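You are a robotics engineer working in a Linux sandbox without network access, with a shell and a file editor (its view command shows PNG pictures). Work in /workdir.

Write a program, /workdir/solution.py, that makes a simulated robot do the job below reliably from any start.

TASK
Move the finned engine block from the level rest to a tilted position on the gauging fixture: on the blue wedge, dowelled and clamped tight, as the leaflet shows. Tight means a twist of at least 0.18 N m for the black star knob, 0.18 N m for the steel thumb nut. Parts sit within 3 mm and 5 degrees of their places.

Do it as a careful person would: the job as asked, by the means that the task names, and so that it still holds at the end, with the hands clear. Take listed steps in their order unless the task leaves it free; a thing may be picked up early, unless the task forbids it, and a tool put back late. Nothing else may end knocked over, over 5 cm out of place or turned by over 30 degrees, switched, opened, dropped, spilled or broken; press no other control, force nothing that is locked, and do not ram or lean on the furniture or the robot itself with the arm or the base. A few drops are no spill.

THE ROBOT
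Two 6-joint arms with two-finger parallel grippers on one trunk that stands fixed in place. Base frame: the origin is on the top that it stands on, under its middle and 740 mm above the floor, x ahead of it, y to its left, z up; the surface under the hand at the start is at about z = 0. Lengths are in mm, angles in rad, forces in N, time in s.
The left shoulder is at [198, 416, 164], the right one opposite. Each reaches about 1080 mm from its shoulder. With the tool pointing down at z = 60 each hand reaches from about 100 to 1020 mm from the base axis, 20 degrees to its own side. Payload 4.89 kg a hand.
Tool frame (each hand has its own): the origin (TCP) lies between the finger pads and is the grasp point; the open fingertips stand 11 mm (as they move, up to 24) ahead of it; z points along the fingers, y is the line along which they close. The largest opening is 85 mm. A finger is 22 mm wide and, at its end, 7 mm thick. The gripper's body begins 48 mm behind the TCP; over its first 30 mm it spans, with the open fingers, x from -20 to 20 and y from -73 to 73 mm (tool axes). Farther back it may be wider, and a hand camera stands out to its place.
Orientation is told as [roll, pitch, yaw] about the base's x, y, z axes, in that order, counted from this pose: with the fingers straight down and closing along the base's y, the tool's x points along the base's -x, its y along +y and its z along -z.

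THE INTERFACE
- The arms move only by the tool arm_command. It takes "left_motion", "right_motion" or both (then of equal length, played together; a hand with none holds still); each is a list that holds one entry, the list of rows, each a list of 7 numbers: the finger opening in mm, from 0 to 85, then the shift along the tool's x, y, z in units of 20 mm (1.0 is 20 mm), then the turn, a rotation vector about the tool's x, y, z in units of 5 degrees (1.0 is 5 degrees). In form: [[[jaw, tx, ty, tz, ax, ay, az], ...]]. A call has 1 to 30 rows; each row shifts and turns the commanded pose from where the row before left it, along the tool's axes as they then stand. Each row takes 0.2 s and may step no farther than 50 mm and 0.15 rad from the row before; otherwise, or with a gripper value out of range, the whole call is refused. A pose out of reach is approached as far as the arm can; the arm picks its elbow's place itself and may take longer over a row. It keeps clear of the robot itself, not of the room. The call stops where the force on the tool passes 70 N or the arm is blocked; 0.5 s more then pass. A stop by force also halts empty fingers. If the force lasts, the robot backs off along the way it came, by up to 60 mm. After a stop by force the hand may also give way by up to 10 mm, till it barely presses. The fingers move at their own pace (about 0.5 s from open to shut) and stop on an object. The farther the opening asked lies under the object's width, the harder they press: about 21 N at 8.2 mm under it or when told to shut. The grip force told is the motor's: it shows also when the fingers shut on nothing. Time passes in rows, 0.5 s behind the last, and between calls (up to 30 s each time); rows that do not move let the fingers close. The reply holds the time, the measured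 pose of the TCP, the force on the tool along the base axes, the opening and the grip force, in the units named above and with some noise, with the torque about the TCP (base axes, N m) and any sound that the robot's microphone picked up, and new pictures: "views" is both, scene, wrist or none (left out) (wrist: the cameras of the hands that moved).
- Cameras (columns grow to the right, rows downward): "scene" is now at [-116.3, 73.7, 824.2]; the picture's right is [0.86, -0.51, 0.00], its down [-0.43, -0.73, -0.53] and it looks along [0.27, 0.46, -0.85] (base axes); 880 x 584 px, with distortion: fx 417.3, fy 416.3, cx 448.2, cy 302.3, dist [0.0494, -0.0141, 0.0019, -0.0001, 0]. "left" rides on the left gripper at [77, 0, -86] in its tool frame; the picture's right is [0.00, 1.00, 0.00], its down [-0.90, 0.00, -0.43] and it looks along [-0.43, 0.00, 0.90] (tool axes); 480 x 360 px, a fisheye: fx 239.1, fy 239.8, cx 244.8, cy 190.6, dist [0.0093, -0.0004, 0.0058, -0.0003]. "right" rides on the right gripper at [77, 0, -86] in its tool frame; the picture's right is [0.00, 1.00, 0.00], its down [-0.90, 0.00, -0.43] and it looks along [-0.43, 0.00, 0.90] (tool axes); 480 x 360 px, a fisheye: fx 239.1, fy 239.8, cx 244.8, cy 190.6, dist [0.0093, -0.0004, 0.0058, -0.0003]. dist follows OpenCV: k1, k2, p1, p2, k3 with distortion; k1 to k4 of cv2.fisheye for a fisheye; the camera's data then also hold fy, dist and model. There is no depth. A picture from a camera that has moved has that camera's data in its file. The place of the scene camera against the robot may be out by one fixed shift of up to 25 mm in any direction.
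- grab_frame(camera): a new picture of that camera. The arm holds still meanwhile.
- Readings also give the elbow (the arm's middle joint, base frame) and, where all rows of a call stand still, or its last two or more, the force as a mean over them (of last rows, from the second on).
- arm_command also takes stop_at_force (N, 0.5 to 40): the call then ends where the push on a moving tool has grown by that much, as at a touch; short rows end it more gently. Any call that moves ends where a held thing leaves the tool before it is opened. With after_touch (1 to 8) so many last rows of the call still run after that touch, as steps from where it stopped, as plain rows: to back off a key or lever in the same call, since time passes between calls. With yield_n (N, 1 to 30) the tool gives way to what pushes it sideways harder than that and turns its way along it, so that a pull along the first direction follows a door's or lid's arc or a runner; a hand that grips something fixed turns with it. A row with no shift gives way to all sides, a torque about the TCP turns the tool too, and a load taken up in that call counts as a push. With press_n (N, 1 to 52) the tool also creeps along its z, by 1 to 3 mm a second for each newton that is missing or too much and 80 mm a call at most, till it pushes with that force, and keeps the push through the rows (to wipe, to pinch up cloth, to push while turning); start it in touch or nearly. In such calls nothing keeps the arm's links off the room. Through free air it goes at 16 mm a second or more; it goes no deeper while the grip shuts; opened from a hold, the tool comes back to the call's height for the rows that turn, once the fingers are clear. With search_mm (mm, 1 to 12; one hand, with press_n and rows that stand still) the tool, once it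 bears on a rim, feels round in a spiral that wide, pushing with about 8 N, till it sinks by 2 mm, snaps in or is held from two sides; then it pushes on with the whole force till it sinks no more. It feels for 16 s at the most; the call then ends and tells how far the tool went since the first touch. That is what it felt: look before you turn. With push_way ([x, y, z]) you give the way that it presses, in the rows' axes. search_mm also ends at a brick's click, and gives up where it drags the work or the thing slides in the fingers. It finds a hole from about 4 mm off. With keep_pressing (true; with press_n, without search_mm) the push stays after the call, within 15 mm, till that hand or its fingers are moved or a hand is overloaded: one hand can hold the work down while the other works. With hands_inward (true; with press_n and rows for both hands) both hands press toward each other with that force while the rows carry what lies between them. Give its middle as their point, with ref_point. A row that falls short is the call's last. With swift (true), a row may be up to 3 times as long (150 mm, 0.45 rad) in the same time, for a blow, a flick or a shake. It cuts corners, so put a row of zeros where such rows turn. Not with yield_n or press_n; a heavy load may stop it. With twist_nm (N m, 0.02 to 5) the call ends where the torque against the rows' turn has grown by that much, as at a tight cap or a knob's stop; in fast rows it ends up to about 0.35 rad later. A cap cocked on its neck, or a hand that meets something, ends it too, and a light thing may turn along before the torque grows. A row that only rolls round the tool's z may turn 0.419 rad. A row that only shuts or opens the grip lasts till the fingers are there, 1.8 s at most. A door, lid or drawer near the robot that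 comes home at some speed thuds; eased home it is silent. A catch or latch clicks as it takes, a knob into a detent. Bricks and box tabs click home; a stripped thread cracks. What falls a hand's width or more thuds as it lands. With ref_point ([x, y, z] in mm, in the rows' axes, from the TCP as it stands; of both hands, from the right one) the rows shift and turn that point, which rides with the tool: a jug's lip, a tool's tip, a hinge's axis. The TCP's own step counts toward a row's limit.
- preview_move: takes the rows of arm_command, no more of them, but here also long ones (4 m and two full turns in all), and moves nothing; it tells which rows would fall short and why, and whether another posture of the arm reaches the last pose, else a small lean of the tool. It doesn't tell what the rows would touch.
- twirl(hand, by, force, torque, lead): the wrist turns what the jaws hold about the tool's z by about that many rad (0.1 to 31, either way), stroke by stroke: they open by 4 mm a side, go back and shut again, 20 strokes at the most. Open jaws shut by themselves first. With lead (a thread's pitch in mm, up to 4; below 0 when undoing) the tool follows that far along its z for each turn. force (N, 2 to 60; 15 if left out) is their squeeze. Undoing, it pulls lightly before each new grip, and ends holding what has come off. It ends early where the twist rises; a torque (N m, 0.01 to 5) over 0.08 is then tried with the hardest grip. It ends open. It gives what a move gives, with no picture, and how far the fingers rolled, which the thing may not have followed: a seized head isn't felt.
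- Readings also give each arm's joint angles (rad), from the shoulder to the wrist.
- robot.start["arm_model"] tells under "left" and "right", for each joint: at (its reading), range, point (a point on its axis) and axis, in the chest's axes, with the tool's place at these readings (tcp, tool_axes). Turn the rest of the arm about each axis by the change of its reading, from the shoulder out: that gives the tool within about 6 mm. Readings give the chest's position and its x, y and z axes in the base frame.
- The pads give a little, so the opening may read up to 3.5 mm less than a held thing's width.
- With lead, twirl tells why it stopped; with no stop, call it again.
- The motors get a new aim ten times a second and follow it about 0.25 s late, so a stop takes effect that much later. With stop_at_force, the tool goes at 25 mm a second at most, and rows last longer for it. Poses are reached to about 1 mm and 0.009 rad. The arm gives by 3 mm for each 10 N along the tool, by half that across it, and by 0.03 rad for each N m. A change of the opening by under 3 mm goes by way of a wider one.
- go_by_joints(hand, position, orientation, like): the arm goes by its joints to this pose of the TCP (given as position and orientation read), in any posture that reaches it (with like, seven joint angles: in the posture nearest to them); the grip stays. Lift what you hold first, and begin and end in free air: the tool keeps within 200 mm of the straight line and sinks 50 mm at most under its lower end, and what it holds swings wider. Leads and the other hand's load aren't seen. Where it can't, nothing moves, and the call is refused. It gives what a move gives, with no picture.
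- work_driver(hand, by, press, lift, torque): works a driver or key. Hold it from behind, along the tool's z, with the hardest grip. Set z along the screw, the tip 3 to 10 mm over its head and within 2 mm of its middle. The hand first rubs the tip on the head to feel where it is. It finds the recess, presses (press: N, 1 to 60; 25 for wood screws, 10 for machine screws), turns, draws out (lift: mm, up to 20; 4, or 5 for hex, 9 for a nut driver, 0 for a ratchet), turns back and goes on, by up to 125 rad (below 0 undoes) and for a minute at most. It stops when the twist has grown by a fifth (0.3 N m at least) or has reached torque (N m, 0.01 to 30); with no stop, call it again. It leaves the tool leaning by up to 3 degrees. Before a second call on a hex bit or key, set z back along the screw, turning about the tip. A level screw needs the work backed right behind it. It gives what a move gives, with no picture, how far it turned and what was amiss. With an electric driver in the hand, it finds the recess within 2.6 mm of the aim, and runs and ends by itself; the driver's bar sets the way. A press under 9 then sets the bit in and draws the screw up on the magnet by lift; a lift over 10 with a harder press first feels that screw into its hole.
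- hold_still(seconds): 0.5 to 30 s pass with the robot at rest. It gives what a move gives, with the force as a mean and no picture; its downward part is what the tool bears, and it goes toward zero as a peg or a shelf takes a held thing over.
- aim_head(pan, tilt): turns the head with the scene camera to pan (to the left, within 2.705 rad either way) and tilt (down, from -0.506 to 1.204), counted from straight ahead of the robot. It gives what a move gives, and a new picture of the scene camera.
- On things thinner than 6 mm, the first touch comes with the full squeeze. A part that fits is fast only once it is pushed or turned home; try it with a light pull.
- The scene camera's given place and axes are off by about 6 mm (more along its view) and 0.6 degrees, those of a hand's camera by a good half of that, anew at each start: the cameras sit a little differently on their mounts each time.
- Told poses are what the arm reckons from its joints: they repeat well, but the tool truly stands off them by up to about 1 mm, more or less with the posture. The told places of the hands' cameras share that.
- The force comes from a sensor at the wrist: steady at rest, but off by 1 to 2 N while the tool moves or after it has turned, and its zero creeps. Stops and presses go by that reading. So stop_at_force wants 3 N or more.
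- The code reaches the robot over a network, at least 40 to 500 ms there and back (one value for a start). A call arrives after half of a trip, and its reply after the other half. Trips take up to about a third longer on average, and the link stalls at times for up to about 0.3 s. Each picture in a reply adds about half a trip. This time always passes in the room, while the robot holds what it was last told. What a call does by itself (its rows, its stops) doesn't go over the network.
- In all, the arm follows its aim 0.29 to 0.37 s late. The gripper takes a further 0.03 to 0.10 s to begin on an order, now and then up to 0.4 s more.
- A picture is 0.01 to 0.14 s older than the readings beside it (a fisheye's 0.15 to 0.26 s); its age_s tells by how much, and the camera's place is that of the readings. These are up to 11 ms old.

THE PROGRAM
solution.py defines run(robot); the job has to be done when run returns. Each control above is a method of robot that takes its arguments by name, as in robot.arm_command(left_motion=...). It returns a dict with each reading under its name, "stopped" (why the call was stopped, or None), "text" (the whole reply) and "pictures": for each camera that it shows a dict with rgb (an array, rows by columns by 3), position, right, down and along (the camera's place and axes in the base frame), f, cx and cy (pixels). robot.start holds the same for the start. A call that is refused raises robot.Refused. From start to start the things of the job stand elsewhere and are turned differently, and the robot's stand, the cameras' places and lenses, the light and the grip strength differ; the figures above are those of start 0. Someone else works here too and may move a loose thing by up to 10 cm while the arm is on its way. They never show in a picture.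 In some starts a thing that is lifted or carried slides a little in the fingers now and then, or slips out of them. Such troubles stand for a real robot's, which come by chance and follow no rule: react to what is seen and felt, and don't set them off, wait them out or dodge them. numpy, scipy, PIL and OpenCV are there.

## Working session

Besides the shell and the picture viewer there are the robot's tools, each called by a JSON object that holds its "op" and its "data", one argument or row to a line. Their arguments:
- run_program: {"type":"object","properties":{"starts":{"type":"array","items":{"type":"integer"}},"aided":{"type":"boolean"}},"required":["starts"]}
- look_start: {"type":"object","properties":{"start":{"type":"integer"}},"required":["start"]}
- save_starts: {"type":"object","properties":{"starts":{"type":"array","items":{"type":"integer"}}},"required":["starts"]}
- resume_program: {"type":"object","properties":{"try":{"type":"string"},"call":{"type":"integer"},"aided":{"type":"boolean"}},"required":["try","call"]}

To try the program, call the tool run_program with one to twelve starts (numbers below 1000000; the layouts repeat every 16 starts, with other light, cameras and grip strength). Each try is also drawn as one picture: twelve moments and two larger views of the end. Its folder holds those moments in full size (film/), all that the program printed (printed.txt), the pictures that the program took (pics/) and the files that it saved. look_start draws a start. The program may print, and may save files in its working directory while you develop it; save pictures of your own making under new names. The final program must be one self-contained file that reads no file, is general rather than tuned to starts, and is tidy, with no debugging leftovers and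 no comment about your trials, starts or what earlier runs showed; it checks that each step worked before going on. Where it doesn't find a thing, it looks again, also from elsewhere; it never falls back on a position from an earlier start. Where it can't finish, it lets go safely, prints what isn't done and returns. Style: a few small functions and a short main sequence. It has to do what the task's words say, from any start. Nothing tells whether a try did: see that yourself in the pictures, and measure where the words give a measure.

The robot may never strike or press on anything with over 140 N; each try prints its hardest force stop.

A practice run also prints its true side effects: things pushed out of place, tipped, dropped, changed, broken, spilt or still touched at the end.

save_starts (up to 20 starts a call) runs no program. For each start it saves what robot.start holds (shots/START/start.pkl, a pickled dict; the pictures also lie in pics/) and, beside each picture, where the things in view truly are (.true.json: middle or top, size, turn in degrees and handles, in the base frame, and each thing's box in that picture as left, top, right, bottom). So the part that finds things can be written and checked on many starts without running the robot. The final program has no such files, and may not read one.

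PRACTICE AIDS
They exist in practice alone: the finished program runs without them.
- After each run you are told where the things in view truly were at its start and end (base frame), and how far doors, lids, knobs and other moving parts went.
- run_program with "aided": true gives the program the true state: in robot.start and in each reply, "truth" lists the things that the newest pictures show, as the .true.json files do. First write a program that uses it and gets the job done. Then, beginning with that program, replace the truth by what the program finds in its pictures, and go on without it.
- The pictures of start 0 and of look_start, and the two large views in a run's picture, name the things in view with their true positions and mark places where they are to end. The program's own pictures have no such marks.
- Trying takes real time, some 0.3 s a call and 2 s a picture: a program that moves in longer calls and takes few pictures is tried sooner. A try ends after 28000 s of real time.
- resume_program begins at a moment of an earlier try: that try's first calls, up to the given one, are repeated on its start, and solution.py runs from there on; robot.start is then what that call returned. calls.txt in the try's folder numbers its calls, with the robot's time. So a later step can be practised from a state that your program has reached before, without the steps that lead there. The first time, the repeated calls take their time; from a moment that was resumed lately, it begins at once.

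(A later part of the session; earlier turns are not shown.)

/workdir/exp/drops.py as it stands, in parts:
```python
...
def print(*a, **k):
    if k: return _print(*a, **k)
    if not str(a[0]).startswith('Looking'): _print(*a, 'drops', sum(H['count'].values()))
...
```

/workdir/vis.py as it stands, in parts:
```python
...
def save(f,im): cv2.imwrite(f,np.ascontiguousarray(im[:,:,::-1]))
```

{"op": "run_program", "data": {
  "starts": [2004,2005,2006,2007,2008,2009,2011,2013,2014,2015,2017,2018]
}}

```text
start 2004: the program ran to its end; ended at 1054 s after 534 calls; force stops 0; side effects: none; picture: runs/056_start2004/film.png
truly, at the start (base frame, mm): blue tilt wedge middle [260.0, 187.0, 50.0], turned -90.0 degrees; steel dowel middle [167.0, 551.0, 18.0], turned -80.0 degrees; steel dowel middle [96.0, 815.0, 18.0], turned -149.0 degrees; finned engine block middle [261.0, 454.0, 55.0], turned -68.0 degrees; brass clamp disc middle [158.0, 776.0, 8.0], turned -163.0 degrees; steel thumb nut middle [499.0, 737.0, 9.0], turned 52.0 degrees; black star knob middle [170.0, 624.0, 13.0], turned 51.0 degrees; dowel holder middle [330.0, 840.0, 8.0], turned -90.0 degrees; hinge pin middle [385.0, -63.0, 47.0], turned -90.0 degrees; nylon washer middle [320.0, -37.0, 21.0], turned -90.0 degrees; red tilt wedge middle [365.0, 194.0, 58.0], turned -90.0 degrees; nylon washer middle [320.0, -89.0, 21.0], turned -90.0 degrees; flanged bush middle [255.0, -37.0, 18.0], turned -90.0 degrees; hinge pin middle [385.0, -167.0, 47.0], turned -90.0 degrees; flanged bush middle [255.0, -89.0, 18.0], turned -90.0 degrees; peg board middle [320.0, -115.0, 13.0], turned -90.0 degrees
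truly, at the end (base frame, mm): blue tilt wedge middle [285.0, 462.0, 66.0], turned -90.0 degrees; steel dowel middle [167.0, 551.0, 18.0], turned -80.0 degrees; steel dowel middle [272.0, 536.0, 30.0], turned -175.0 degrees; finned engine block middle [200.0, 920.0, 39.0], turned 0.0 degrees; steel thumb nut middle [285.0, 400.0, 33.0], turned -55.0 degrees
The thumb nut is tight: it takes 0.33 N m.
Looking again, as the left hand was stopped on its way: stopped in row 6 (left hand): the held thing left the tool; the commanded pose is now the measured one.
Looking again, as the dowel is not where it was expected.
Looking again, as the dowel is not where it was expected.
Looking again, as the dowel is not where it was expected.
Looking again, as the dowel is not where it was expected.
Looking again, as the dowel is not where it was expected.
Looking again, as there is no room to take the dowel.
Stopped, as there is no room to take the dowel. Not done: dowel, dowel, engine block, clamp disc, star knob.

start 2005: the program ran to its end; ended at 942 s after 483 calls; force stops 0; side effects: none; picture: runs/056_start2005/film.png
truly, at the start (base frame, mm): blue tilt wedge middle [260.0, 187.0, 50.0], turned -90.0 degrees; steel dowel middle [399.0, 1041.0, 18.0], turned 149.0 degrees; steel dowel middle [445.0, 631.0, 18.0], turned -90.0 degrees; finned engine block middle [243.0, 480.0, 55.0], turned 60.0 degrees; brass clamp disc middle [99.0, 656.0, 8.0], turned -73.0 degrees; steel thumb nut middle [242.0, 867.0, 9.0], turned -52.0 degrees; black star knob middle [519.0, 921.0, 13.0], turned -7.0 degrees; hinge pin middle [385.0, -63.0, 47.0], turned -90.0 degrees; dowel holder middle [330.0, 840.0, 8.0], turned -90.0 degrees; nylon washer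 middle [320.0, -37.0, 21.0], turned -90.0 degrees; nylon washer middle [320.0, -89.0, 21.0], turned -90.0 degrees; hinge pin middle [385.0, -167.0, 47.0], turned -90.0 degrees; red tilt wedge middle [365.0, 194.0, 58.0], turned -90.0 degrees; peg board middle [320.0, -115.0, 13.0], turned -90.0 degrees; flanged bush middle [255.0, -37.0, 18.0], turned -90.0 degrees; red locking cap middle [320.0, -141.0, 18.0], turned 0.0 degrees
truly, at the end (base frame, mm): blue tilt wedge middle [285.0, 462.0, 66.0], turned -90.0 degrees; steel dowel middle [286.0, 451.0, 53.0], turned 88.0 degrees; steel dowel middle [286.0, 525.0, 79.0], turned -76.0 degrees; finned engine block middle [286.0, 476.0, 97.0], turned 90.0 degrees; brass clamp disc middle [285.0, 462.0, 136.0], turned 174.0 degrees; steel thumb nut middle [285.0, 400.0, 33.0], turned 143.0 degrees; black star knob middle [285.0, 456.0, 156.0], turned -105.0 degrees
The thumb nut is tight: it takes 0.51 N m.
The star knob is tight: it takes 0.40 N m.
The block is set up on the blue wedge, dowelled and clamped tight.

start 2006: the program ran to its end; ended at 999 s after 523 calls; force stops 0; side effects: none; picture: runs/056_start2006/film.png
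truly, at the start (base frame, mm): blue tilt wedge middle [210.0, 187.0, 50.0], turned -90.0 degrees; steel dowel middle [226.0, 963.0, 18.0], turned 96.0 degrees; steel dowel middle [389.0, 600.0, 18.0], turned 68.0 degrees; finned engine block middle [441.0, 760.0, 28.0], turned -86.0 degrees; brass clamp disc middle [75.0, 765.0, 8.0], turned -72.0 degrees; steel thumb nut middle [504.0, 825.0, 9.0], turned 38.0 degrees; black star knob middle [301.0, 848.0, 13.0], turned 117.0 degrees; hinge pin middle [335.0, -63.0, 47.0], turned -90.0 degrees; nylon washer middle [270.0, -37.0, 21.0], turned -90.0 degrees; red tilt wedge middle [315.0, 194.0, 58.0], turned -90.0 degrees; nylon washer middle [270.0, -89.0, 21.0], turned -90.0 degrees; dowel holder middle [341.0, 752.0, 8.0], turned -78.0 degrees; hinge pin middle [335.0, -167.0, 47.0], turned -90.0 degrees; flanged bush middle [205.0, -37.0, 18.0], turned -90.0 degrees; peg board middle [270.0, -115.0, 13.0], turned -90.0 degrees; red locking cap middle [270.0, -141.0, 18.0], turned 0.0 degrees
truly, at the end (base frame, mm): blue tilt wedge middle [235.0, 462.0, 66.0], turned -90.0 degrees; steel dowel middle [235.0, 451.0, 53.0], turned -36.0 degrees; steel dowel middle [235.0, 525.0, 79.0], turned 67.0 degrees; finned engine block middle [235.0, 476.0, 97.0], turned -90.0 degrees; brass clamp disc middle [235.0, 462.0, 136.0], turned -166.0 degrees; steel thumb nut middle [235.0, 400.0, 33.0], turned -75.0 degrees; black star knob middle [235.0, 456.0, 156.0], turned 18.0 degrees
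The thumb nut is tight: it takes 0.30 N m.
The star knob is tight: it takes 0.36 N m.
The block is set up on the blue wedge, dowelled and clamped tight.

start 2007: the program ran to its end; ended at 1313 s after 628 calls; force stops 0; side effects: none; picture: runs/056_start2007/film.png
truly, at the start (base frame, mm): blue tilt wedge middle [260.0, 187.0, 50.0], turned -90.0 degrees; steel dowel middle [248.0, 983.0, 18.0], turned 92.0 degrees; steel dowel middle [358.0, 772.0, 18.0], turned -174.0 degrees; finned engine block middle [319.0, 512.0, 55.0], turned -69.0 degrees; brass clamp disc middle [403.0, 929.0, 8.0], turned 101.0 degrees; steel thumb nut middle [169.0, 654.0, 9.0], turned 152.0 degrees; black star knob middle [53.0, 703.0, 13.0], turned 7.0 degrees; dowel holder middle [330.0, 840.0, 8.0], turned -90.0 degrees; hinge pin middle [385.0, -63.0, 47.0], turned -90.0 degrees; nylon washer middle [320.0, -37.0, 21.0], turned -90.0 degrees; red tilt wedge middle [365.0, 194.0, 58.0], turned -90.0 degrees; nylon washer middle [320.0, -89.0, 21.0], turned -90.0 degrees; flanged bush middle [255.0, -37.0, 18.0], turned -90.0 degrees; hinge pin middle [385.0, -167.0, 47.0], turned -90.0 degrees; flanged bush middle [255.0, -89.0, 18.0], turned -90.0 degrees; peg board middle [320.0, -115.0, 13.0], turned -90.0 degrees
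truly, at the end (base frame, mm): blue tilt wedge middle [285.0, 462.0, 66.0], turned -90.0 degrees; steel dowel middle [285.0, 524.0, 79.0], turned -125.0 degrees; steel dowel middle [285.0, 450.0, 53.0], turned 49.0 degrees; finned engine block middle [284.0, 476.0, 97.0], turned -90.0 degrees; brass clamp disc middle [285.0, 461.0, 136.0], turned 27.0 degrees; steel thumb nut middle [285.0, 400.0, 33.0], turned -3.0 degrees; black star knob middle [285.0, 455.0, 156.0], turned -86.0 degrees
Looking again, as the thumb nut has been moved.
The thumb nut is tight: it takes 0.42 N m.
Looking again, as the dowel did not come along: stopped in row 7 (left hand): the held thing left the tool; the commanded pose is now the measured one.
Looking again, as the dowel did not come along: stopped in row 7 (left hand): the held thing left the tool; the commanded pose is now the measured one.
Looking again, as the left hand was stopped on its way: stopped in row 1 (left hand): the held thing left the tool; the commanded pose is now the measured one.
The star knob is tight: it takes 0.38 N m.
The block is set up on the blue wedge, dowelled and clamped tight.

start 2008: the program ran to its end; ended at 852 s after 432 calls; force stops 0; side effects: none; picture: runs/056_start2008/film.png
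truly, at the start (base frame, mm): blue tilt wedge middle [260.0, 187.0, 50.0], turned -90.0 degrees; steel dowel middle [73.0, 735.0, 18.0], turned -146.0 degrees; steel dowel middle [356.0, 622.0, 18.0], turned -174.0 degrees; finned engine block middle [260.0, 488.0, 55.0], turned 0.0 degrees; brass clamp disc middle [403.0, 910.0, 8.0], turned 147.0 degrees; steel thumb nut middle [374.0, 982.0, 9.0], turned 61.0 degrees; black star knob middle [137.0, 773.0, 13.0], turned 111.0 degrees; dowel holder middle [330.0, 840.0, 8.0], turned -90.0 degrees; leaflet middle [501.0, 604.0, 133.0], turned -94.0 degrees; hinge pin middle [385.0, -63.0, 47.0], turned -90.0 degrees; nylon washer middle [320.0, -37.0, 21.0], turned -90.0 degrees; red tilt wedge middle [365.0, 194.0, 58.0], turned -90.0 degrees; nylon washer middle [320.0, -89.0, 21.0], turned -90.0 degrees; flanged bush middle [255.0, -37.0, 18.0], turned -90.0 degrees; hinge pin middle [385.0, -167.0, 47.0], turned -90.0 degrees; flanged bush middle [255.0, -89.0, 18.0], turned -90.0 degrees
truly, at the end (base frame, mm): blue tilt wedge middle [284.0, 462.0, 66.0], turned -90.0 degrees; steel dowel middle [285.0, 524.0, 79.0], turned 168.0 degrees; steel dowel middle [284.0, 451.0, 53.0], turned 142.0 degrees; finned engine block middle [285.0, 476.0, 97.0], turned 89.0 degrees; brass clamp disc middle [284.0, 462.0, 136.0], turned 72.0 degrees; steel thumb nut middle [285.0, 400.0, 33.0], turned -88.0 degrees; black star knob middle [284.0, 456.0, 156.0], turned 29.0 degrees
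The thumb nut is tight: it takes 0.60 N m.
The star knob is tight: it takes 0.43 N m.
The block is set up on the blue wedge, dowelled and clamped tight.

start 2009: the program ran to its end; ended at 916 s after 438 calls; force stops 0; side effects: none; picture: runs/056_start2009/film.png
truly, at the start (base frame, mm): blue tilt wedge middle [260.0, 187.0, 50.0], turned -90.0 degrees; steel dowel middle [389.0, 626.0, 18.0], turned 67.0 degrees; steel dowel middle [173.0, 700.0, 18.0], turned 168.0 degrees; finned engine block middle [321.0, 515.0, 55.0], turned -45.0 degrees; brass clamp disc middle [204.0, 891.0, 8.0], turned -13.0 degrees; steel thumb nut middle [482.0, 966.0, 9.0], turned -21.0 degrees; black star knob middle [432.0, 758.0, 13.0], turned 123.0 degrees; dowel holder middle [330.0, 840.0, 8.0], turned -90.0 degrees; hinge pin middle [385.0, -63.0, 47.0], turned -90.0 degrees; nylon washer middle [320.0, -37.0, 21.0], turned -90.0 degrees; nylon washer middle [320.0, -89.0, 21.0], turned -90.0 degrees; red tilt wedge middle [365.0, 194.0, 58.0], turned -90.0 degrees; flanged bush middle [255.0, -37.0, 18.0], turned -90.0 degrees; hinge pin middle [385.0, -167.0, 47.0], turned -90.0 degrees; flanged bush middle [255.0, -89.0, 18.0], turned -90.0 degrees; peg board middle [320.0, -115.0, 13.0], turned -90.0 degrees
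truly, at the end (base frame, mm): blue tilt wedge middle [285.0, 462.0, 66.0], turned -90.0 degrees; steel dowel middle [285.0, 524.0, 79.0], turned 53.0 degrees; steel dowel middle [285.0, 451.0, 53.0], turned 21.0 degrees; finned engine block middle [285.0, 476.0, 97.0], turned -90.0 degrees; brass clamp disc middle [285.0, 462.0, 136.0], turned -123.0 degrees; steel thumb nut middle [285.0, 400.0, 33.0], turned -148.0 degrees; black star knob middle [285.0, 456.0, 156.0], turned 76.0 degrees
The thumb nut is tight: it takes 0.34 N m.
The star knob is tight: it takes 0.37 N m.
The block is set up on the blue wedge, dowelled and clamped tight.

start 2011: the program ran to its end; ended at 1003 s after 483 calls; force stops 0; side effects: none; picture: runs/056_start2011/film.png
truly, at the start (base frame, mm): blue tilt wedge middle [260.0, 187.0, 50.0], turned -90.0 degrees; steel dowel middle [248.0, 897.0, 18.0], turned 103.0 degrees; steel dowel middle [397.0, 680.0, 18.0], turned -76.0 degrees; finned engine block middle [383.0, 481.0, 46.0], turned -80.0 degrees; brass clamp disc middle [134.0, 625.0, 8.0], turned -137.0 degrees; steel thumb nut middle [395.0, 609.0, 9.0], turned -148.0 degrees; black star knob middle [314.0, 949.0, 13.0], turned 8.0 degrees; dowel holder middle [330.0, 840.0, 8.0], turned -90.0 degrees; hinge pin middle [385.0, -63.0, 47.0], turned -90.0 degrees; red tilt wedge middle [365.0, 194.0, 58.0], turned -90.0 degrees; nylon washer middle [320.0, -37.0, 21.0], turned -90.0 degrees; nylon washer middle [320.0, -89.0, 21.0], turned -90.0 degrees; hinge pin middle [385.0, -167.0, 47.0], turned -90.0 degrees; flanged bush middle [255.0, -37.0, 18.0], turned -90.0 degrees; peg board middle [320.0, -115.0, 13.0], turned -90.0 degrees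; red locking cap middle [320.0, -141.0, 18.0], turned 0.0 degrees
truly, at the end (base frame, mm): blue tilt wedge middle [285.0, 462.0, 66.0], turned -90.0 degrees; steel dowel middle [285.0, 450.0, 53.0], turned -49.0 degrees; steel dowel middle [284.0, 524.0, 79.0], turned -76.0 degrees; finned engine block middle [284.0, 476.0, 97.0], turned -90.0 degrees; brass clamp disc middle [285.0, 462.0, 136.0], turned 164.0 degrees; steel thumb nut middle [285.0, 400.0, 33.0], turned 86.0 degrees; black star knob middle [285.0, 455.0, 156.0], turned -123.0 degrees
The thumb nut is tight: it takes 0.25 N m.
The star knob is tight: it takes 0.40 N m.
The block is set up on the blue wedge, dowelled and clamped tight.

start 2013: the program ran to its end; ended at 923 s after 405 calls; force stops 0; side effects: none; picture: runs/056_start2013/film.png
truly, at the start (base frame, mm): blue tilt wedge middle [260.0, 187.0, 50.0], turned -90.0 degrees; steel dowel middle [329.0, 945.0, 18.0], turned -92.0 degrees; steel dowel middle [226.0, 891.0, 18.0], turned -44.0 degrees; finned engine block middle [334.0, 475.0, 55.0], turned -27.0 degrees; brass clamp disc middle [402.0, 629.0, 8.0], turned -28.0 degrees; steel thumb nut middle [228.0, 784.0, 9.0], turned -145.0 degrees; black star knob middle [426.0, 805.0, 13.0], turned -85.0 degrees; hinge pin middle [385.0, -63.0, 47.0], turned -90.0 degrees; dowel holder middle [330.0, 840.0, 8.0], turned -90.0 degrees; nylon washer middle [320.0, -37.0, 21.0], turned -90.0 degrees; nylon washer middle [320.0, -89.0, 21.0], turned -90.0 degrees; flanged bush middle [255.0, -37.0, 18.0], turned -90.0 degrees; hinge pin middle [385.0, -167.0, 47.0], turned -90.0 degrees; red locking cap middle [320.0, -141.0, 18.0], turned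 0.0 degrees; peg board middle [320.0, -115.0, 13.0], turned -90.0 degrees; flanged bush middle [255.0, -89.0, 18.0], turned -90.0 degrees
truly, at the end (base frame, mm): blue tilt wedge middle [285.0, 462.0, 66.0], turned -90.0 degrees; steel dowel middle [285.0, 525.0, 79.0], turned -107.0 degrees; steel dowel middle [284.0, 451.0, 53.0], turned 168.0 degrees; finned engine block middle [285.0, 476.0, 97.0], turned -90.0 degrees; brass clamp disc middle [285.0, 462.0, 136.0], turned -73.0 degrees; steel thumb nut middle [285.0, 400.0, 33.0], turned 55.0 degrees; black star knob middle [285.0, 456.0, 156.0], turned -163.0 degrees
The thumb nut is tight: it takes 0.36 N m.
The star knob is tight: it takes 0.36 N m.
The block is set up on the blue wedge, dowelled and clamped tight.

start 2014: the program ran to its end; ended at 882 s after 449 calls; force stops 0; side effects: none; picture: runs/056_start2014/film.png
truly, at the start (base frame, mm): blue tilt wedge middle [260.0, 187.0, 50.0], turned -90.0 degrees; steel dowel middle [248.0, 856.0, 18.0], turned -146.0 degrees; steel dowel middle [221.0, 936.0, 18.0], turned 37.0 degrees; finned engine block middle [243.0, 525.0, 55.0], turned -58.0 degrees; brass clamp disc middle [380.0, 953.0, 8.0], turned -175.0 degrees; steel thumb nut middle [129.0, 693.0, 9.0], turned -114.0 degrees; black star knob middle [405.0, 632.0, 13.0], turned 180.0 degrees; dowel holder middle [330.0, 840.0, 8.0], turned -90.0 degrees; hinge pin middle [385.0, -63.0, 47.0], turned -90.0 degrees; red tilt wedge middle [365.0, 194.0, 58.0], turned -90.0 degrees; nylon washer middle [320.0, -37.0, 21.0], turned -90.0 degrees; nylon washer middle [320.0, -89.0, 21.0], turned -90.0 degrees; hinge pin middle [385.0, -167.0, 47.0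], turned -90.0 degrees; flanged bush middle [255.0, -37.0, 18.0], turned -90.0 degrees; peg board middle [320.0, -115.0, 13.0], turned -90.0 degrees; red locking cap middle [320.0, -141.0, 18.0], turned 0.0 degrees
truly, at the end (base frame, mm): blue tilt wedge middle [285.0, 462.0, 66.0], turned -90.0 degrees; steel dowel middle [285.0, 451.0, 53.0], turned 70.0 degrees; steel dowel middle [285.0, 525.0, 79.0], turned 4.0 degrees; finned engine block middle [285.0, 476.0, 97.0], turned -91.0 degrees; brass clamp disc middle [285.0, 462.0, 136.0], turned 106.0 degrees; steel thumb nut middle [285.0, 400.0, 33.0], turned 61.0 degrees; black star knob middle [285.0, 456.0, 156.0], turned 138.0 degrees
The thumb nut is tight: it takes 0.38 N m.
Looking again, as the left hand was stopped on its way: stopped in row 10 (left hand): the held thing left the tool; the commanded pose is now the measured one.
The star knob is tight: it takes 0.41 N m.
The block is set up on the blue wedge, dowelled and clamped tight.

start 2015: the program ran to its end; ended at 756 s after 378 calls; force stops 0; side effects: none; picture: runs/056_start2015/film.png
truly, at the start (base frame, mm): blue tilt wedge middle [260.0, -213.0, 50.0], turned -90.0 degrees; steel dowel middle [286.0, 558.0, 18.0], turned 63.0 degrees; steel dowel middle [397.0, 193.0, 18.0], turned 47.0 degrees; finned engine block middle [281.0, 473.0, 49.0], turned -142.0 degrees; brass clamp disc middle [97.0, 244.0, 8.0], turned -161.0 degrees; steel thumb nut middle [427.0, 264.0, 9.0], turned 146.0 degrees; black star knob middle [470.0, 487.0, 13.0], turned 170.0 degrees; leaflet middle [614.0, 139.0, 133.0], turned -90.0 degrees; bearing box middle [190.0, 1005.0, 8.0], turned -87.0 degrees; blue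 mailer right inner wall middle [190.0, 1131.0, 2.0], turned to 0.0 degrees (shut 90.0, open 0.0); blue mailer right wall top middle [190.0, 1170.0, 2.0], turned to 0.0 degrees (shut 90.0, open 0.0); red tilt wedge middle [365.0, -206.0, 58.0], turned -90.0 degrees; blue mailer right outer wall middle [190.0, 1210.0, 2.0], turned to -0.0 degrees (shut 90.0, open 0.0); blue mailer right back ear middle [282.0, 1225.0, 2.0], turned to 0.0 degrees (shut 90.0, open 0.0); blue mailer right front ear middle [98.0, 1225.0, 2.0], turned to -0.0 degrees (shut 90.0, open 0.0)
truly, at the end (base frame, mm): blue tilt wedge middle [285.0, 62.0, 66.0], turned -90.0 degrees; steel dowel middle [285.0, 51.0, 53.0], turned -134.0 degrees; steel dowel middle [285.0, 124.0, 79.0], turned -13.0 degrees; finned engine block middle [285.0, 76.0, 97.0], turned 90.0 degrees; brass clamp disc middle [285.0, 61.0, 136.0], turned -173.0 degrees; steel thumb nut middle [285.0, 0.0, 33.0], turned 75.0 degrees; black star knob middle [285.0, 55.0, 156.0], turned 76.0 degrees
truly, parts that move: blue mailer right inner wall turns from 90 (shut) to 0 (open) degrees: 0 at the start, 0 to 0 on the way, 0 at the end; blue mailer right wall top turns from 90 (shut) to 0 (open) degrees: 0 at the start, 0 to 0 on the way, 0 at the end; blue mailer right outer wall turns from 90 (shut) to 0 (open) degrees: -0 at the start, -0 to -0 on the way, -0 at the end; blue mailer right back ear turns from 90 (shut) to 0 (open) degrees: 0 at the start, 0 to 0 on the way, 0 at the end; blue mailer right front ear turns from 90 (shut) to 0 (open) degrees: -0 at the start, -0 to -0 on the way, -0 at the end; blue mailer right lid wing turns from 90 (shut) to 0 (open) degrees: 0 at the start, 0 to 0 on the way, 0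 at the end
The thumb nut is tight: it takes 0.35 N m.
The star knob is tight: it takes 0.41 N m.
The block is set up on the blue wedge, dowelled and clamped tight.

start 2017: the program ran to its end; ended at 887 s after 440 calls; force stops 0; side effects: none; picture: runs/056_start2017/film.png
truly, at the start (base frame, mm): blue tilt wedge middle [260.0, 187.0, 50.0], turned -90.0 degrees; steel dowel middle [496.0, 904.0, 18.0], turned 91.0 degrees; steel dowel middle [451.0, 708.0, 18.0], turned 122.0 degrees; finned engine block middle [231.0, 825.0, 28.0], turned 39.0 degrees; brass clamp disc middle [421.0, 641.0, 8.0], turned -38.0 degrees; steel thumb nut middle [256.0, 890.0, 9.0], turned -83.0 degrees; black star knob middle [156.0, 908.0, 13.0], turned 110.0 degrees; hinge pin middle [385.0, -63.0, 47.0], turned -90.0 degrees; dowel holder middle [330.0, 840.0, 8.0], turned -90.0 degrees; nylon washer middle [320.0, -37.0, 21.0], turned -90.0 degrees; nylon washer middle [320.0, -89.0, 21.0], turned -90.0 degrees; flanged bush middle [255.0, -37.0, 18.0], turned -90.0 degrees; red tilt wedge middle [365.0, 194.0, 58.0], turned -90.0 degrees; hinge pin middle [385.0, -167.0, 47.0], turned -90.0 degrees; flanged bush middle [255.0, -89.0, 18.0], turned -90.0 degrees; peg board middle [320.0, -115.0, 13.0], turned -90.0 degrees
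truly, at the end (base frame, mm): blue tilt wedge middle [285.0, 462.0, 66.0], turned -90.0 degrees; steel dowel middle [285.0, 451.0, 53.0], turned -30.0 degrees; steel dowel middle [285.0, 524.0, 79.0], turned 137.0 degrees; finned engine block middle [285.0, 476.0, 97.0], turned -91.0 degrees; brass clamp disc middle [285.0, 462.0, 136.0], turned -83.0 degrees; steel thumb nut middle [285.0, 400.0, 33.0], turned 126.0 degrees; black star knob middle [285.0, 455.0, 156.0], turned 29.0 degrees
The thumb nut is tight: it takes 0.38 N m.
The star knob is tight: it takes 0.45 N m.
The block is set up on the blue wedge, dowelled and clamped tight.

start 2018: the program ran to its end; ended at 895 s after 412 calls; force stops 0; side effects: none; picture: runs/056_start2018/film.png
truly, at the start (base frame, mm): blue tilt wedge middle [260.0, 187.0, 50.0], turned -90.0 degrees; steel dowel middle [163.0, 714.0, 18.0], turned -36.0 degrees; steel dowel middle [195.0, 674.0, 18.0], turned 22.0 degrees; finned engine block middle [384.0, 658.0, 39.0], turned 87.0 degrees; brass clamp disc middle [205.0, 791.0, 8.0], turned 100.0 degrees; steel thumb nut middle [193.0, 894.0, 9.0], turned -135.0 degrees; black star knob middle [504.0, 749.0, 13.0], turned 162.0 degrees; hinge pin middle [385.0, -63.0, 47.0], turned -90.0 degrees; dowel holder middle [330.0, 840.0, 8.0], turned -90.0 degrees; nylon washer middle [320.0, -37.0, 21.0], turned -90.0 degrees; hinge pin middle [385.0, -167.0, 47.0], turned -90.0 degrees; nylon washer middle [320.0, -89.0, 21.0], turned -90.0 degrees; red locking cap middle [320.0, -141.0, 18.0], turned 0.0 degrees; peg board middle [320.0, -115.0, 13.0], turned -90.0 degrees; flanged bush middle [255.0, -37.0, 18.0], turned -90.0 degrees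; red tilt wedge middle [365.0, 194.0, 58.0], turned -90.0 degrees
truly, at the end (base frame, mm): blue tilt wedge middle [285.0, 462.0, 66.0], turned -90.0 degrees; steel dowel middle [285.0, 524.0, 79.0], turned -66.0 degrees; steel dowel middle [285.0, 451.0, 53.0], turned -129.0 degrees; finned engine block middle [285.0, 476.0, 97.0], turned 90.0 degrees; brass clamp disc middle [285.0, 462.0, 136.0], turned 13.0 degrees; steel thumb nut middle [285.0, 400.0, 33.0], turned 66.0 degrees; black star knob middle [285.0, 455.0, 156.0], turned 85.0 degrees
The thumb nut is tight: it takes 0.36 N m.
The star knob is tight: it takes 0.43 N m.
The block is set up on the blue wedge, dowelled and clamped tight.
```

```bash
cd /workdir && md5sum solution.py exp/final_b.py && wc -l solution.py && ls runs | tail -15 && ls runs/056_start2004 runs/056_start2004/pics | head -120 && cat runs/056_start2004/printed.txt
```

```text
d24eeba60f7df3d680e39d5092185af2  solution.py
d24eeba60f7df3d680e39d5092185af2  exp/final_b.py
1726 solution.py
053_start1006
054_start1006
055_start1006
056_start2004
056_start2005
056_start2006
056_start2007
056_start2008
056_start2009
056_start2011
056_start2013
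056_start2014
056_start2015
056_start2017
056_start2018
runs/056_start2004:
calls.txt
film
film.png
pics
printed.txt
solution.py

runs/056_start2004/pics:
000_left.json
000_left.png
000_right.json
000_right.png
000_scene.json
000_scene.png
009_left.json
009_left.png
013_left.json
013_left.png
015_left.json
015_left.png
019_left.json
019_left.png
021_left.json
021_left.png
025_left.json
025_left.png
027_left.json
027_left.png
031_left.json
031_left.png
034_left.json
034_left.png
038_left.json
038_left.png
042_left.json
042_left.png
047_left.json
047_left.png
051_left.json
051_left.png
056_left.json
056_left.png
060_left.json
060_left.png
064_left.json
064_left.png
068_left.json
068_left.png
071_left.json
071_left.png
077_left.json
077_left.png
081_left.json
081_left.png
093_left.json
093_left.png
096_left.json
096_left.png
100_left.json
100_left.png
106_left.json
106_left.png
109_left.json
109_left.png
119_left.json
119_left.png
123_left.json
123_left.png
126_left.json
126_left.png
132_left.json
132_left.png
137_left.json
137_left.png
149_left.json
149_left.png
153_left.json
153_left.png
157_left.json
157_left.png
163_left.json
163_left.png
166_left.json
166_left.png
177_left.json
177_left.png
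180_left.json
180_left.png
184_left.json
184_left.png
187_left.json
187_left.png
190_left.json
190_left.png
196_left.json
196_left.png
200_left.json
200_left.png
210_left.json
210_left.png
213_left.json
213_left.png
286_left.json
286_left.png
289_left.json
289_left.png
293_left.json
293_left.png
297_left.json
297_left.png
301_left.json
301_left.png
306_left.json
306_left.png
316_left.json
316_left.png
319_left.json
319_left.png
322_left.json
The thumb nut is tight: it takes 0.33 N m.
Looking again, as the left hand was stopped on its way: stopped in row 6 (left hand): the held thing left the tool; the commanded pose is now the measured one.
Looking again, as the dowel is not where it was expected.
Looking again, as the dowel is not where it was expected.
Looking again, as the dowel is not where it was expected.
Looking again, as the dowel is not where it was expected.
Looking again, as the dowel is not where it was expected.
Looking again, as there is no room to take the dowel.
Stopped, as there is no room to take the dowel. Not done: dowel, dowel, engine block, clamp disc, star knob.
```

View /workdir/runs/056_start2004/film.png

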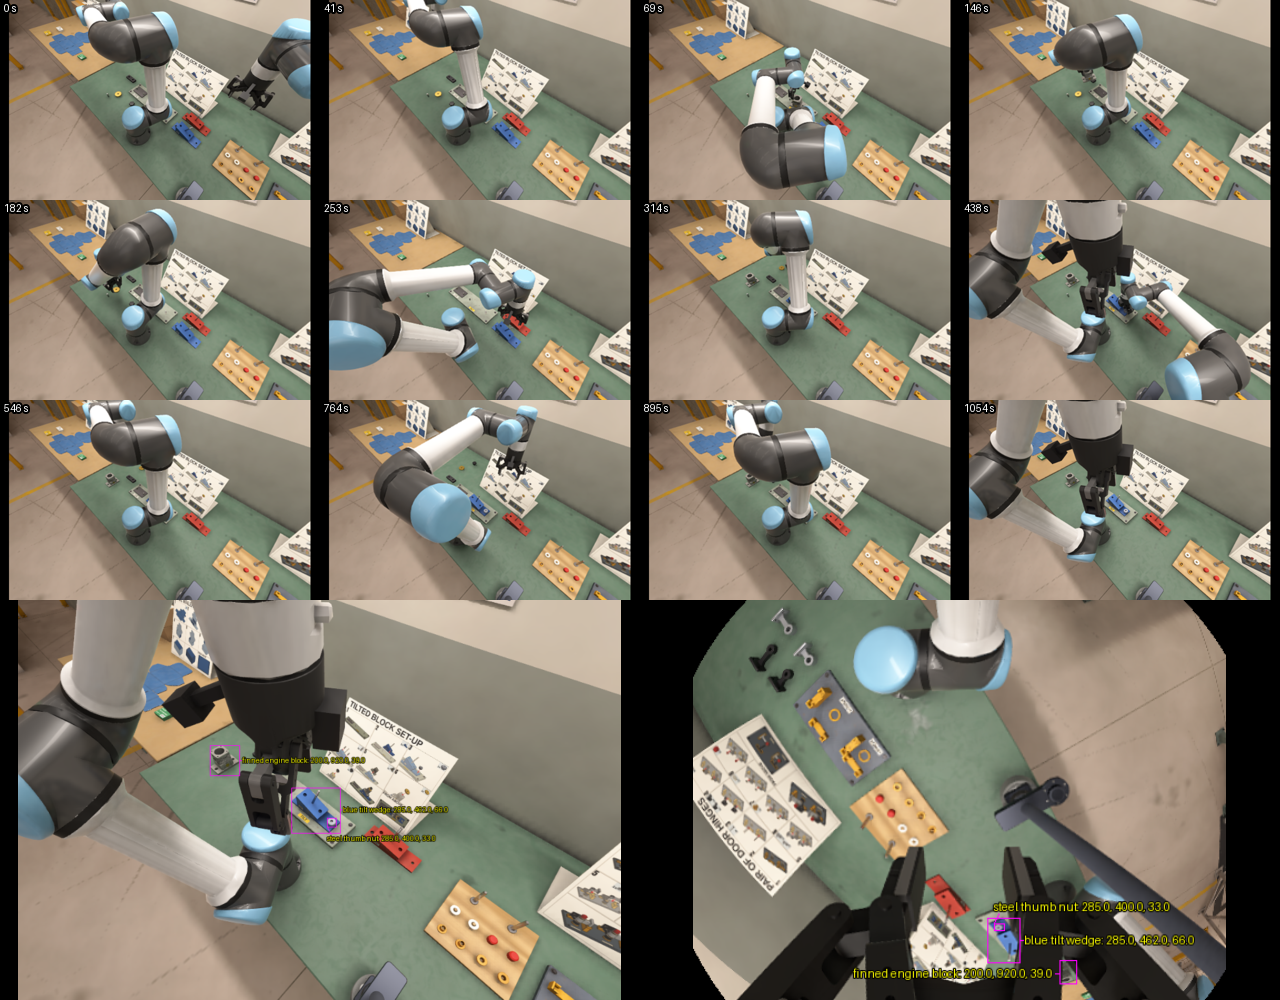

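```bash
cd /workdir && ls runs/056_start2004/pics/*.png | tail -40 | xargs -n1 basename | tr '\n' ' '; echo; tail -60 runs/056_start2004/calls.txt | cut -c1-160; python3 - <<'E'
from PIL import Image
import glob
fs=sorted(glob.glob('/workdir/runs/056_start2004/pics/*_left.png'))[-12:]
W=Image.new('RGB',(480*4,360*3))
for i,f in enumerate(fs):
    W.paste(Image.open(f).convert('RGB'),((i%4)*480,(i//4)*360))
W.save('/tmp/last2004.png')
print(fs)
E
```

```text
457_left.png 462_left.png 465_left.png 468_left.png 470_left.png 473_left.png 476_left.png 479_left.png 481_left.png 484_left.png 490_left.png 493_left.png 498_left.png 501_left.png 503_left.png 506_left.png 508_left.png 512_left.png 514_left.png 517_left.png 520_left.png 523_left.png 527_left.png 531_left.png 536_left.png 542_left.png 545_left.png 547_left.png 549_left.png 551_left.png 554_left.png 556_left.png 559_left.png 562_left.png 566_left.png 569_left.png 572_left.png 575_left.png 578_left.png 581_left.png 
475 923.5 s arm_command
476 926.9 s arm_command
477 928.8 s arm_command
478 929.0 s grab_frame
479 935.7 s arm_command
480 939.0 s arm_command
481 940.9 s arm_command
482 941.1 s grab_frame
483 944.1 s arm_command
484 947.5 s arm_command
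485 949.4 s arm_command
486 949.6 s grab_frame
487 952.9 s arm_command
488 956.2 s arm_command
489 958.2 s arm_command
490 962.1 s arm_command
491 964.1 s arm_command
492 964.2 s grab_frame
493 965.7 s arm_command
494 967.7 s arm_command
495 967.8 s grab_frame
496 970.1 s arm_command
497 970.3 s grab_frame
498 972.6 s arm_command
499 972.7 s grab_frame
500 975.1 s arm_command
501 975.2 s grab_frame
502 977.1 s arm_command
503 979.1 s arm_command
504 979.2 s grab_frame
505 981.5 s arm_command
506 981.6 s grab_frame
507 983.2 s arm_command
508 985.2 s arm_command
509 985.4 s grab_frame
510 986.9 s arm_command
511 988.9 s arm_command
512 989.0 s grab_frame
513 1003.1 s arm_command
514 1005.1 s arm_command
515 1005.2 s grab_frame
516 1008.3 s arm_command
517 1010.3 s arm_command
518 1010.4 s grab_frame
519 1017.5 s arm_command
520 1019.5 s arm_command
521 1019.6 s grab_frame
522 1022.7 s arm_command
523 1024.7 s arm_command
524 1024.8 s grab_frame
525 1032.1 s arm_command
526 1034.1 s arm_command
527 1034.2 s grab_frame
528 1036.7 s arm_command
529 1038.6 s arm_command
530 1038.8 s grab_frame
531 1047.5 s arm_command
532 1050.8 s arm_command
533 1052.7 s arm_command
534 1054.3 s arm_command
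['/workdir/runs/056_start2004/pics/549_left.png', '/workdir/runs/056_start2004/pics/551_left.png', '/workdir/runs/056_start2004/pics/554_left.png', '/workdir/runs/056_start2004/pics/556_left.png', '/workdir/runs/056_start2004/pics/559_left.png', '/workdir/runs/056_start2004/pics/562_left.png', '/workdir/runs/056_start2004/pics/566_left.png', '/workdir/runs/056_start2004/pics/569_left.png', '/workdir/runs/056_start2004/pics/572_left.png', '/workdir/runs/056_start2004/pics/575_left.png', '/workdir/runs/056_start2004/pics/578_left.png', '/workdir/runs/056_start2004/pics/581_left.png']
```

View /tmp/last2004.png

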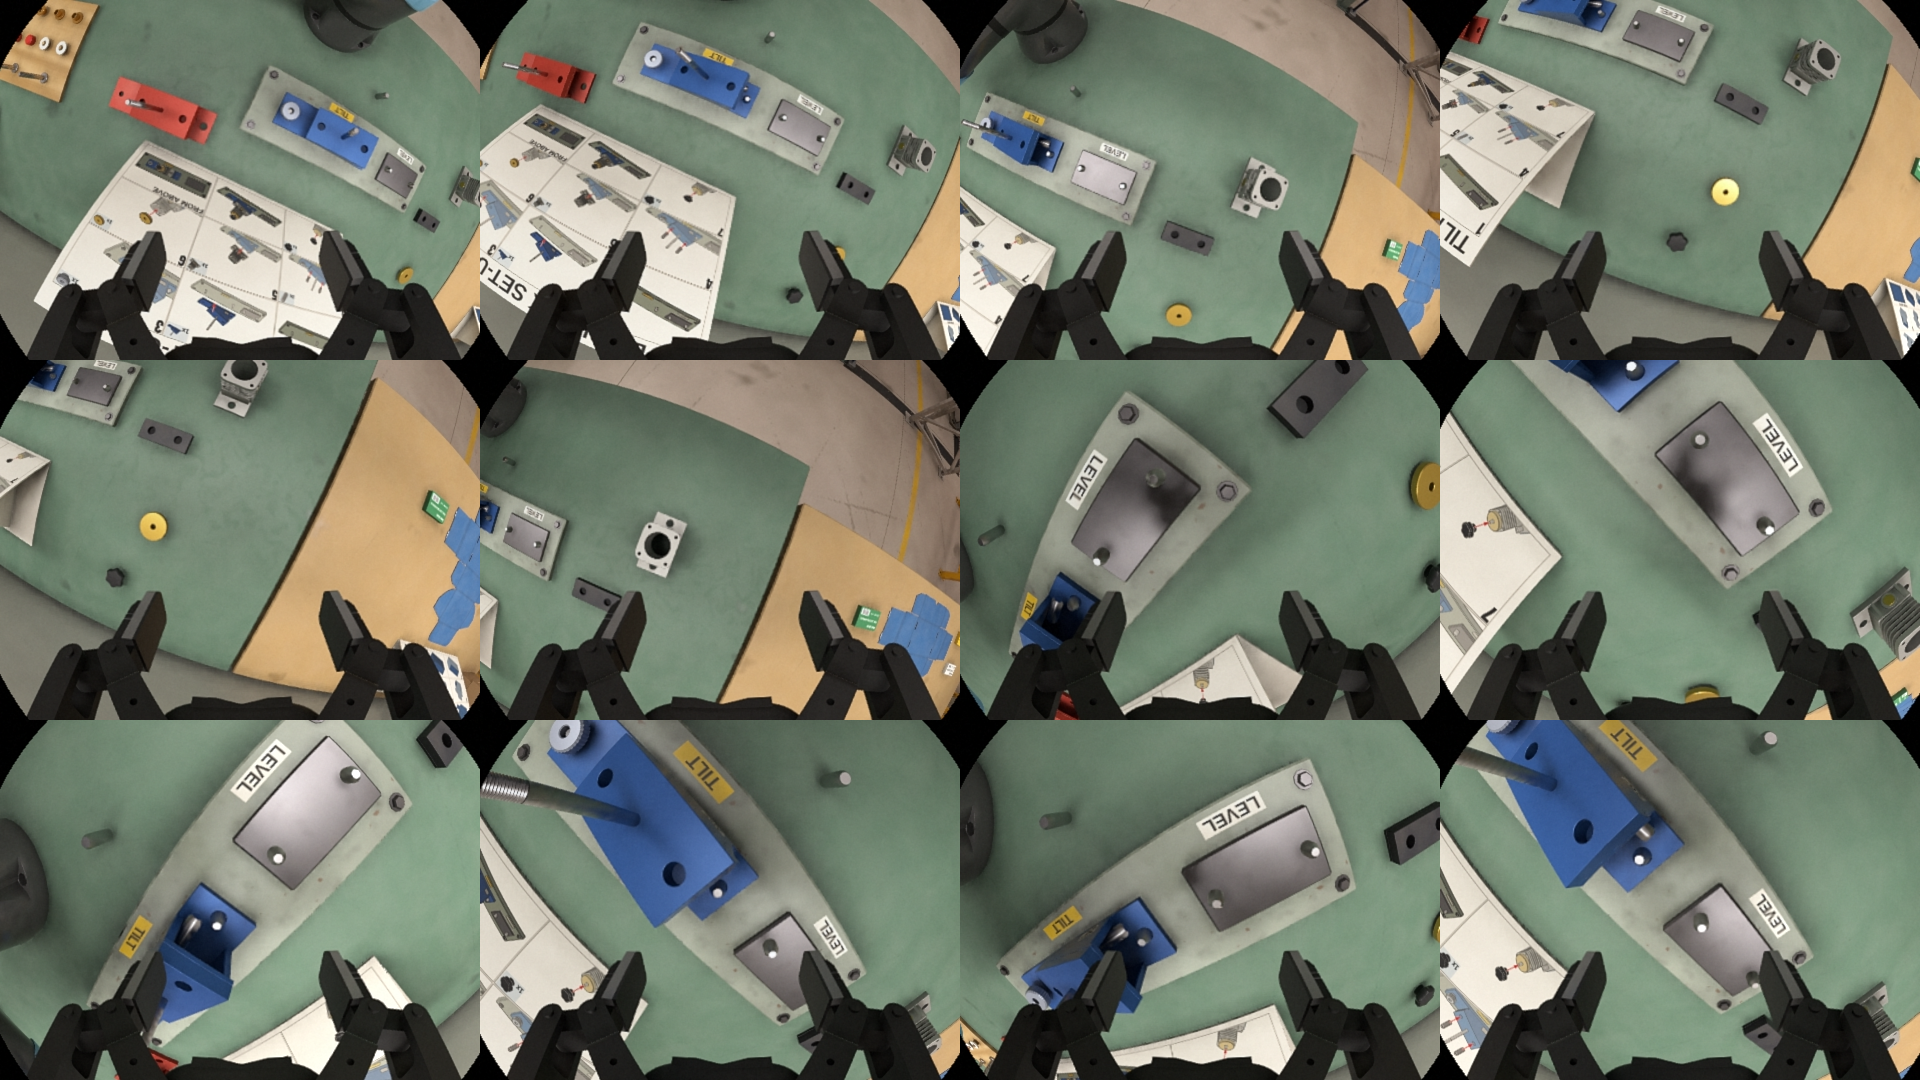

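```bash
cd /workdir && python3 -m py_compile solution.py && echo compiled && cmp solution.py runs/056_start2018/solution.py && echo "same file as the last batch"; echo "--- file access / aids / leftovers:"; grep -nE 'open\(|pickle|np\.load|imread|imwrite|\.save\(|truth|DEBUG|debug|TODO|start ?[0-9]+|trial|earlier run|os\.|sys\.' solution.py; echo "--- imports:"; grep -nE '^(import|from) ' solution.py; echo "--- prints:"; grep -n 'print(' solution.py; echo "--- main:"; tail -75 solution.py; for d in runs/056_*; do echo "== $d"; cat $d/printed.txt | cut -c1-200; echo; done
```

```text
compiled
same file as the last batch
--- file access / aids / leftovers:
--- imports:
5:from contextlib import suppress
6:from copy import copy
7:from dataclasses import dataclass, field
8:from itertools import product
10:import cv2
11:import numpy as np
12:from numpy.linalg import inv, norm
13:from scipy.ndimage import distance_transform_edt, map_coordinates
14:from scipy.spatial.transform import Rotation
--- prints:
1616:                print(f"The {kind.name} is tight: it takes {twist:.2f} N m.")
1684:            print(f"Looking again, as {trouble}.")
1710:            print(f"Looking again, as {trouble}.")
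1720:        print("The block is set up on the blue wedge, dowelled and clamped tight.")
1723:        print(f"Stopped, as {trouble}. Not done: {undone or 'taking the hand away'}.")
--- main:
    """
    for part in (part for part in loose if part.pose is not None):
        if is_beside_wedge(bench, part):
            if part.kind is not loose[0].kind:
                return part
        elif not bench.in_reach(part, [part.pose[:3, 3]])[0]:
            stack = [other for other in bench.job if other.kind in (BLOCK, DISC) and other.pose is not None]
            return next((other for other in stack[::-1] if is_beside_wedge(bench, other)), part)


def install(bench, part):
    """Look at a part, and do what it still needs: carry it toward its seat, or screw it down there."""
    bench.inspect(part)
    height, thread = height_over_seat(bench, part), part.kind.thread
    if height < 3 and (part.tight or not thread):
        part.fitted = True
    elif thread and height < thread + 3:
        part.tight = tighten(bench, part)
    else:
        move(bench, part, [seat_for(bench, part), *rests_for(bench, part)])


def get_ready(bench):
    """Fold the arms up, and look over the bench till all the parts are found."""
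    for hand in (bench.right, bench.left):
        hand.fold()
    for _ in range(3):
        try:
            bench.survey()
            if all(part.pose is not None for part in bench.job):
                return
        except SETBACKS as trouble:
            print(f"Looking again, as {trouble}.")
    if bench.fixture.pose is None:
        raise Trouble("the fixture is not found")


def work(bench):
    """Fit the parts in the leaflet's order; after any trouble, let go and look over the bench anew."""
    troubles = 0
    for _ in range(70):
        loose = [part for part in bench.job if not part.fitted]
        if not loose:
            return
        try:
            if troubles:
                let_go(bench)
                bench.survey()
            if part := in_the_way(bench, loose):
                bench.inspect(part)
                move(bench, part, rests_for(bench, part))
            else:
                install(bench, loose[0])
            troubles = 0
        except SETBACKS as trouble:
            troubles += 1
            if troubles > 7:
                raise
            print(f"Looking again, as {trouble}.")
    raise Trouble("the parts would not go into their places")


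def run(robot):
    bench = Bench(robot)
    try:
        get_ready(bench)
        work(bench)
        bench.park(bench.left)
        print("The block is set up on the blue wedge, dowelled and clamped tight.")
    except SETBACKS as trouble:
        undone = ", ".join(part.kind.name for part in bench.job if not part.fitted)
        print(f"Stopped, as {trouble}. Not done: {undone or 'taking the hand away'}.")
        with suppress(*SETBACKS):
            let_go(bench)
            bench.park(bench.left)
== runs/056_start2004
The thumb nut is tight: it takes 0.33 N m.
Looking again, as the left hand was stopped on its way: stopped in row 6 (left hand): the held thing left the tool; the commanded pose is now the measured one.
Looking again, as the dowel is not where it was expected.
Looking again, as the dowel is not where it was expected.
Looking again, as the dowel is not where it was expected.
Looking again, as the dowel is not where it was expected.
Looking again, as the dowel is not where it was expected.
Looking again, as there is no room to take the dowel.
Stopped, as there is no room to take the dowel. Not done: dowel, dowel, engine block, clamp disc, star knob.

== runs/056_start2005
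The thumb nut is tight: it takes 0.51 N m.
The star knob is tight: it takes 0.40 N m.
The block is set up on the blue wedge, dowelled and clamped tight.

== runs/056_start2006
The thumb nut is tight: it takes 0.30 N m.
The star knob is tight: it takes 0.36 N m.
The block is set up on the blue wedge, dowelled and clamped tight.

== runs/056_start2007
Looking again, as the thumb nut has been moved.
The thumb nut is tight: it takes 0.42 N m.
Looking again, as the dowel did not come along: stopped in row 7 (left hand): the held thing left the tool; the commanded pose is now the measured one.
Looking again, as the dowel did not come along: stopped in row 7 (left hand): the held thing left the tool; the commanded pose is now the measured one.
Looking again, as the left hand was stopped on its way: stopped in row 1 (left hand): the held thing left the tool; the commanded pose is now the measured one.
The star knob is tight: it takes 0.38 N m.
The block is set up on the blue wedge, dowelled and clamped tight.

== runs/056_start2008
The thumb nut is tight: it takes 0.60 N m.
The star knob is tight: it takes 0.43 N m.
The block is set up on the blue wedge, dowelled and clamped tight.

== runs/056_start2009
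The thumb nut is tight: it takes 0.34 N m.
The star knob is tight: it takes 0.37 N m.
The block is set up on the blue wedge, dowelled and clamped tight.

== runs/056_start2011
The thumb nut is tight: it takes 0.25 N m.
The star knob is tight: it takes 0.40 N m.
The block is set up on the blue wedge, dowelled and clamped tight.

== runs/056_start2013
The thumb nut is tight: it takes 0.36 N m.
The star knob is tight: it takes 0.36 N m.
The block is set up on the blue wedge, dowelled and clamped tight.

== runs/056_start2014
The thumb nut is tight: it takes 0.38 N m.
Looking again, as the left hand was stopped on its way: stopped in row 10 (left hand): the held thing left the tool; the commanded pose is now the measured one.
The star knob is tight: it takes 0.41 N m.
The block is set up on the blue wedge, dowelled and clamped tight.

== runs/056_start2015
The thumb nut is tight: it takes 0.35 N m.
The star knob is tight: it takes 0.41 N m.
The block is set up on the blue wedge, dowelled and clamped tight.

== runs/056_start2017
The thumb nut is tight: it takes 0.38 N m.
The star knob is tight: it takes 0.45 N m.
The block is set up on the blue wedge, dowelled and clamped tight.

== runs/056_start2018
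The thumb nut is tight: it takes 0.36 N m.
The star knob is tight: it takes 0.43 N m.
The block is set up on the blue wedge, dowelled and clamped tight.
```

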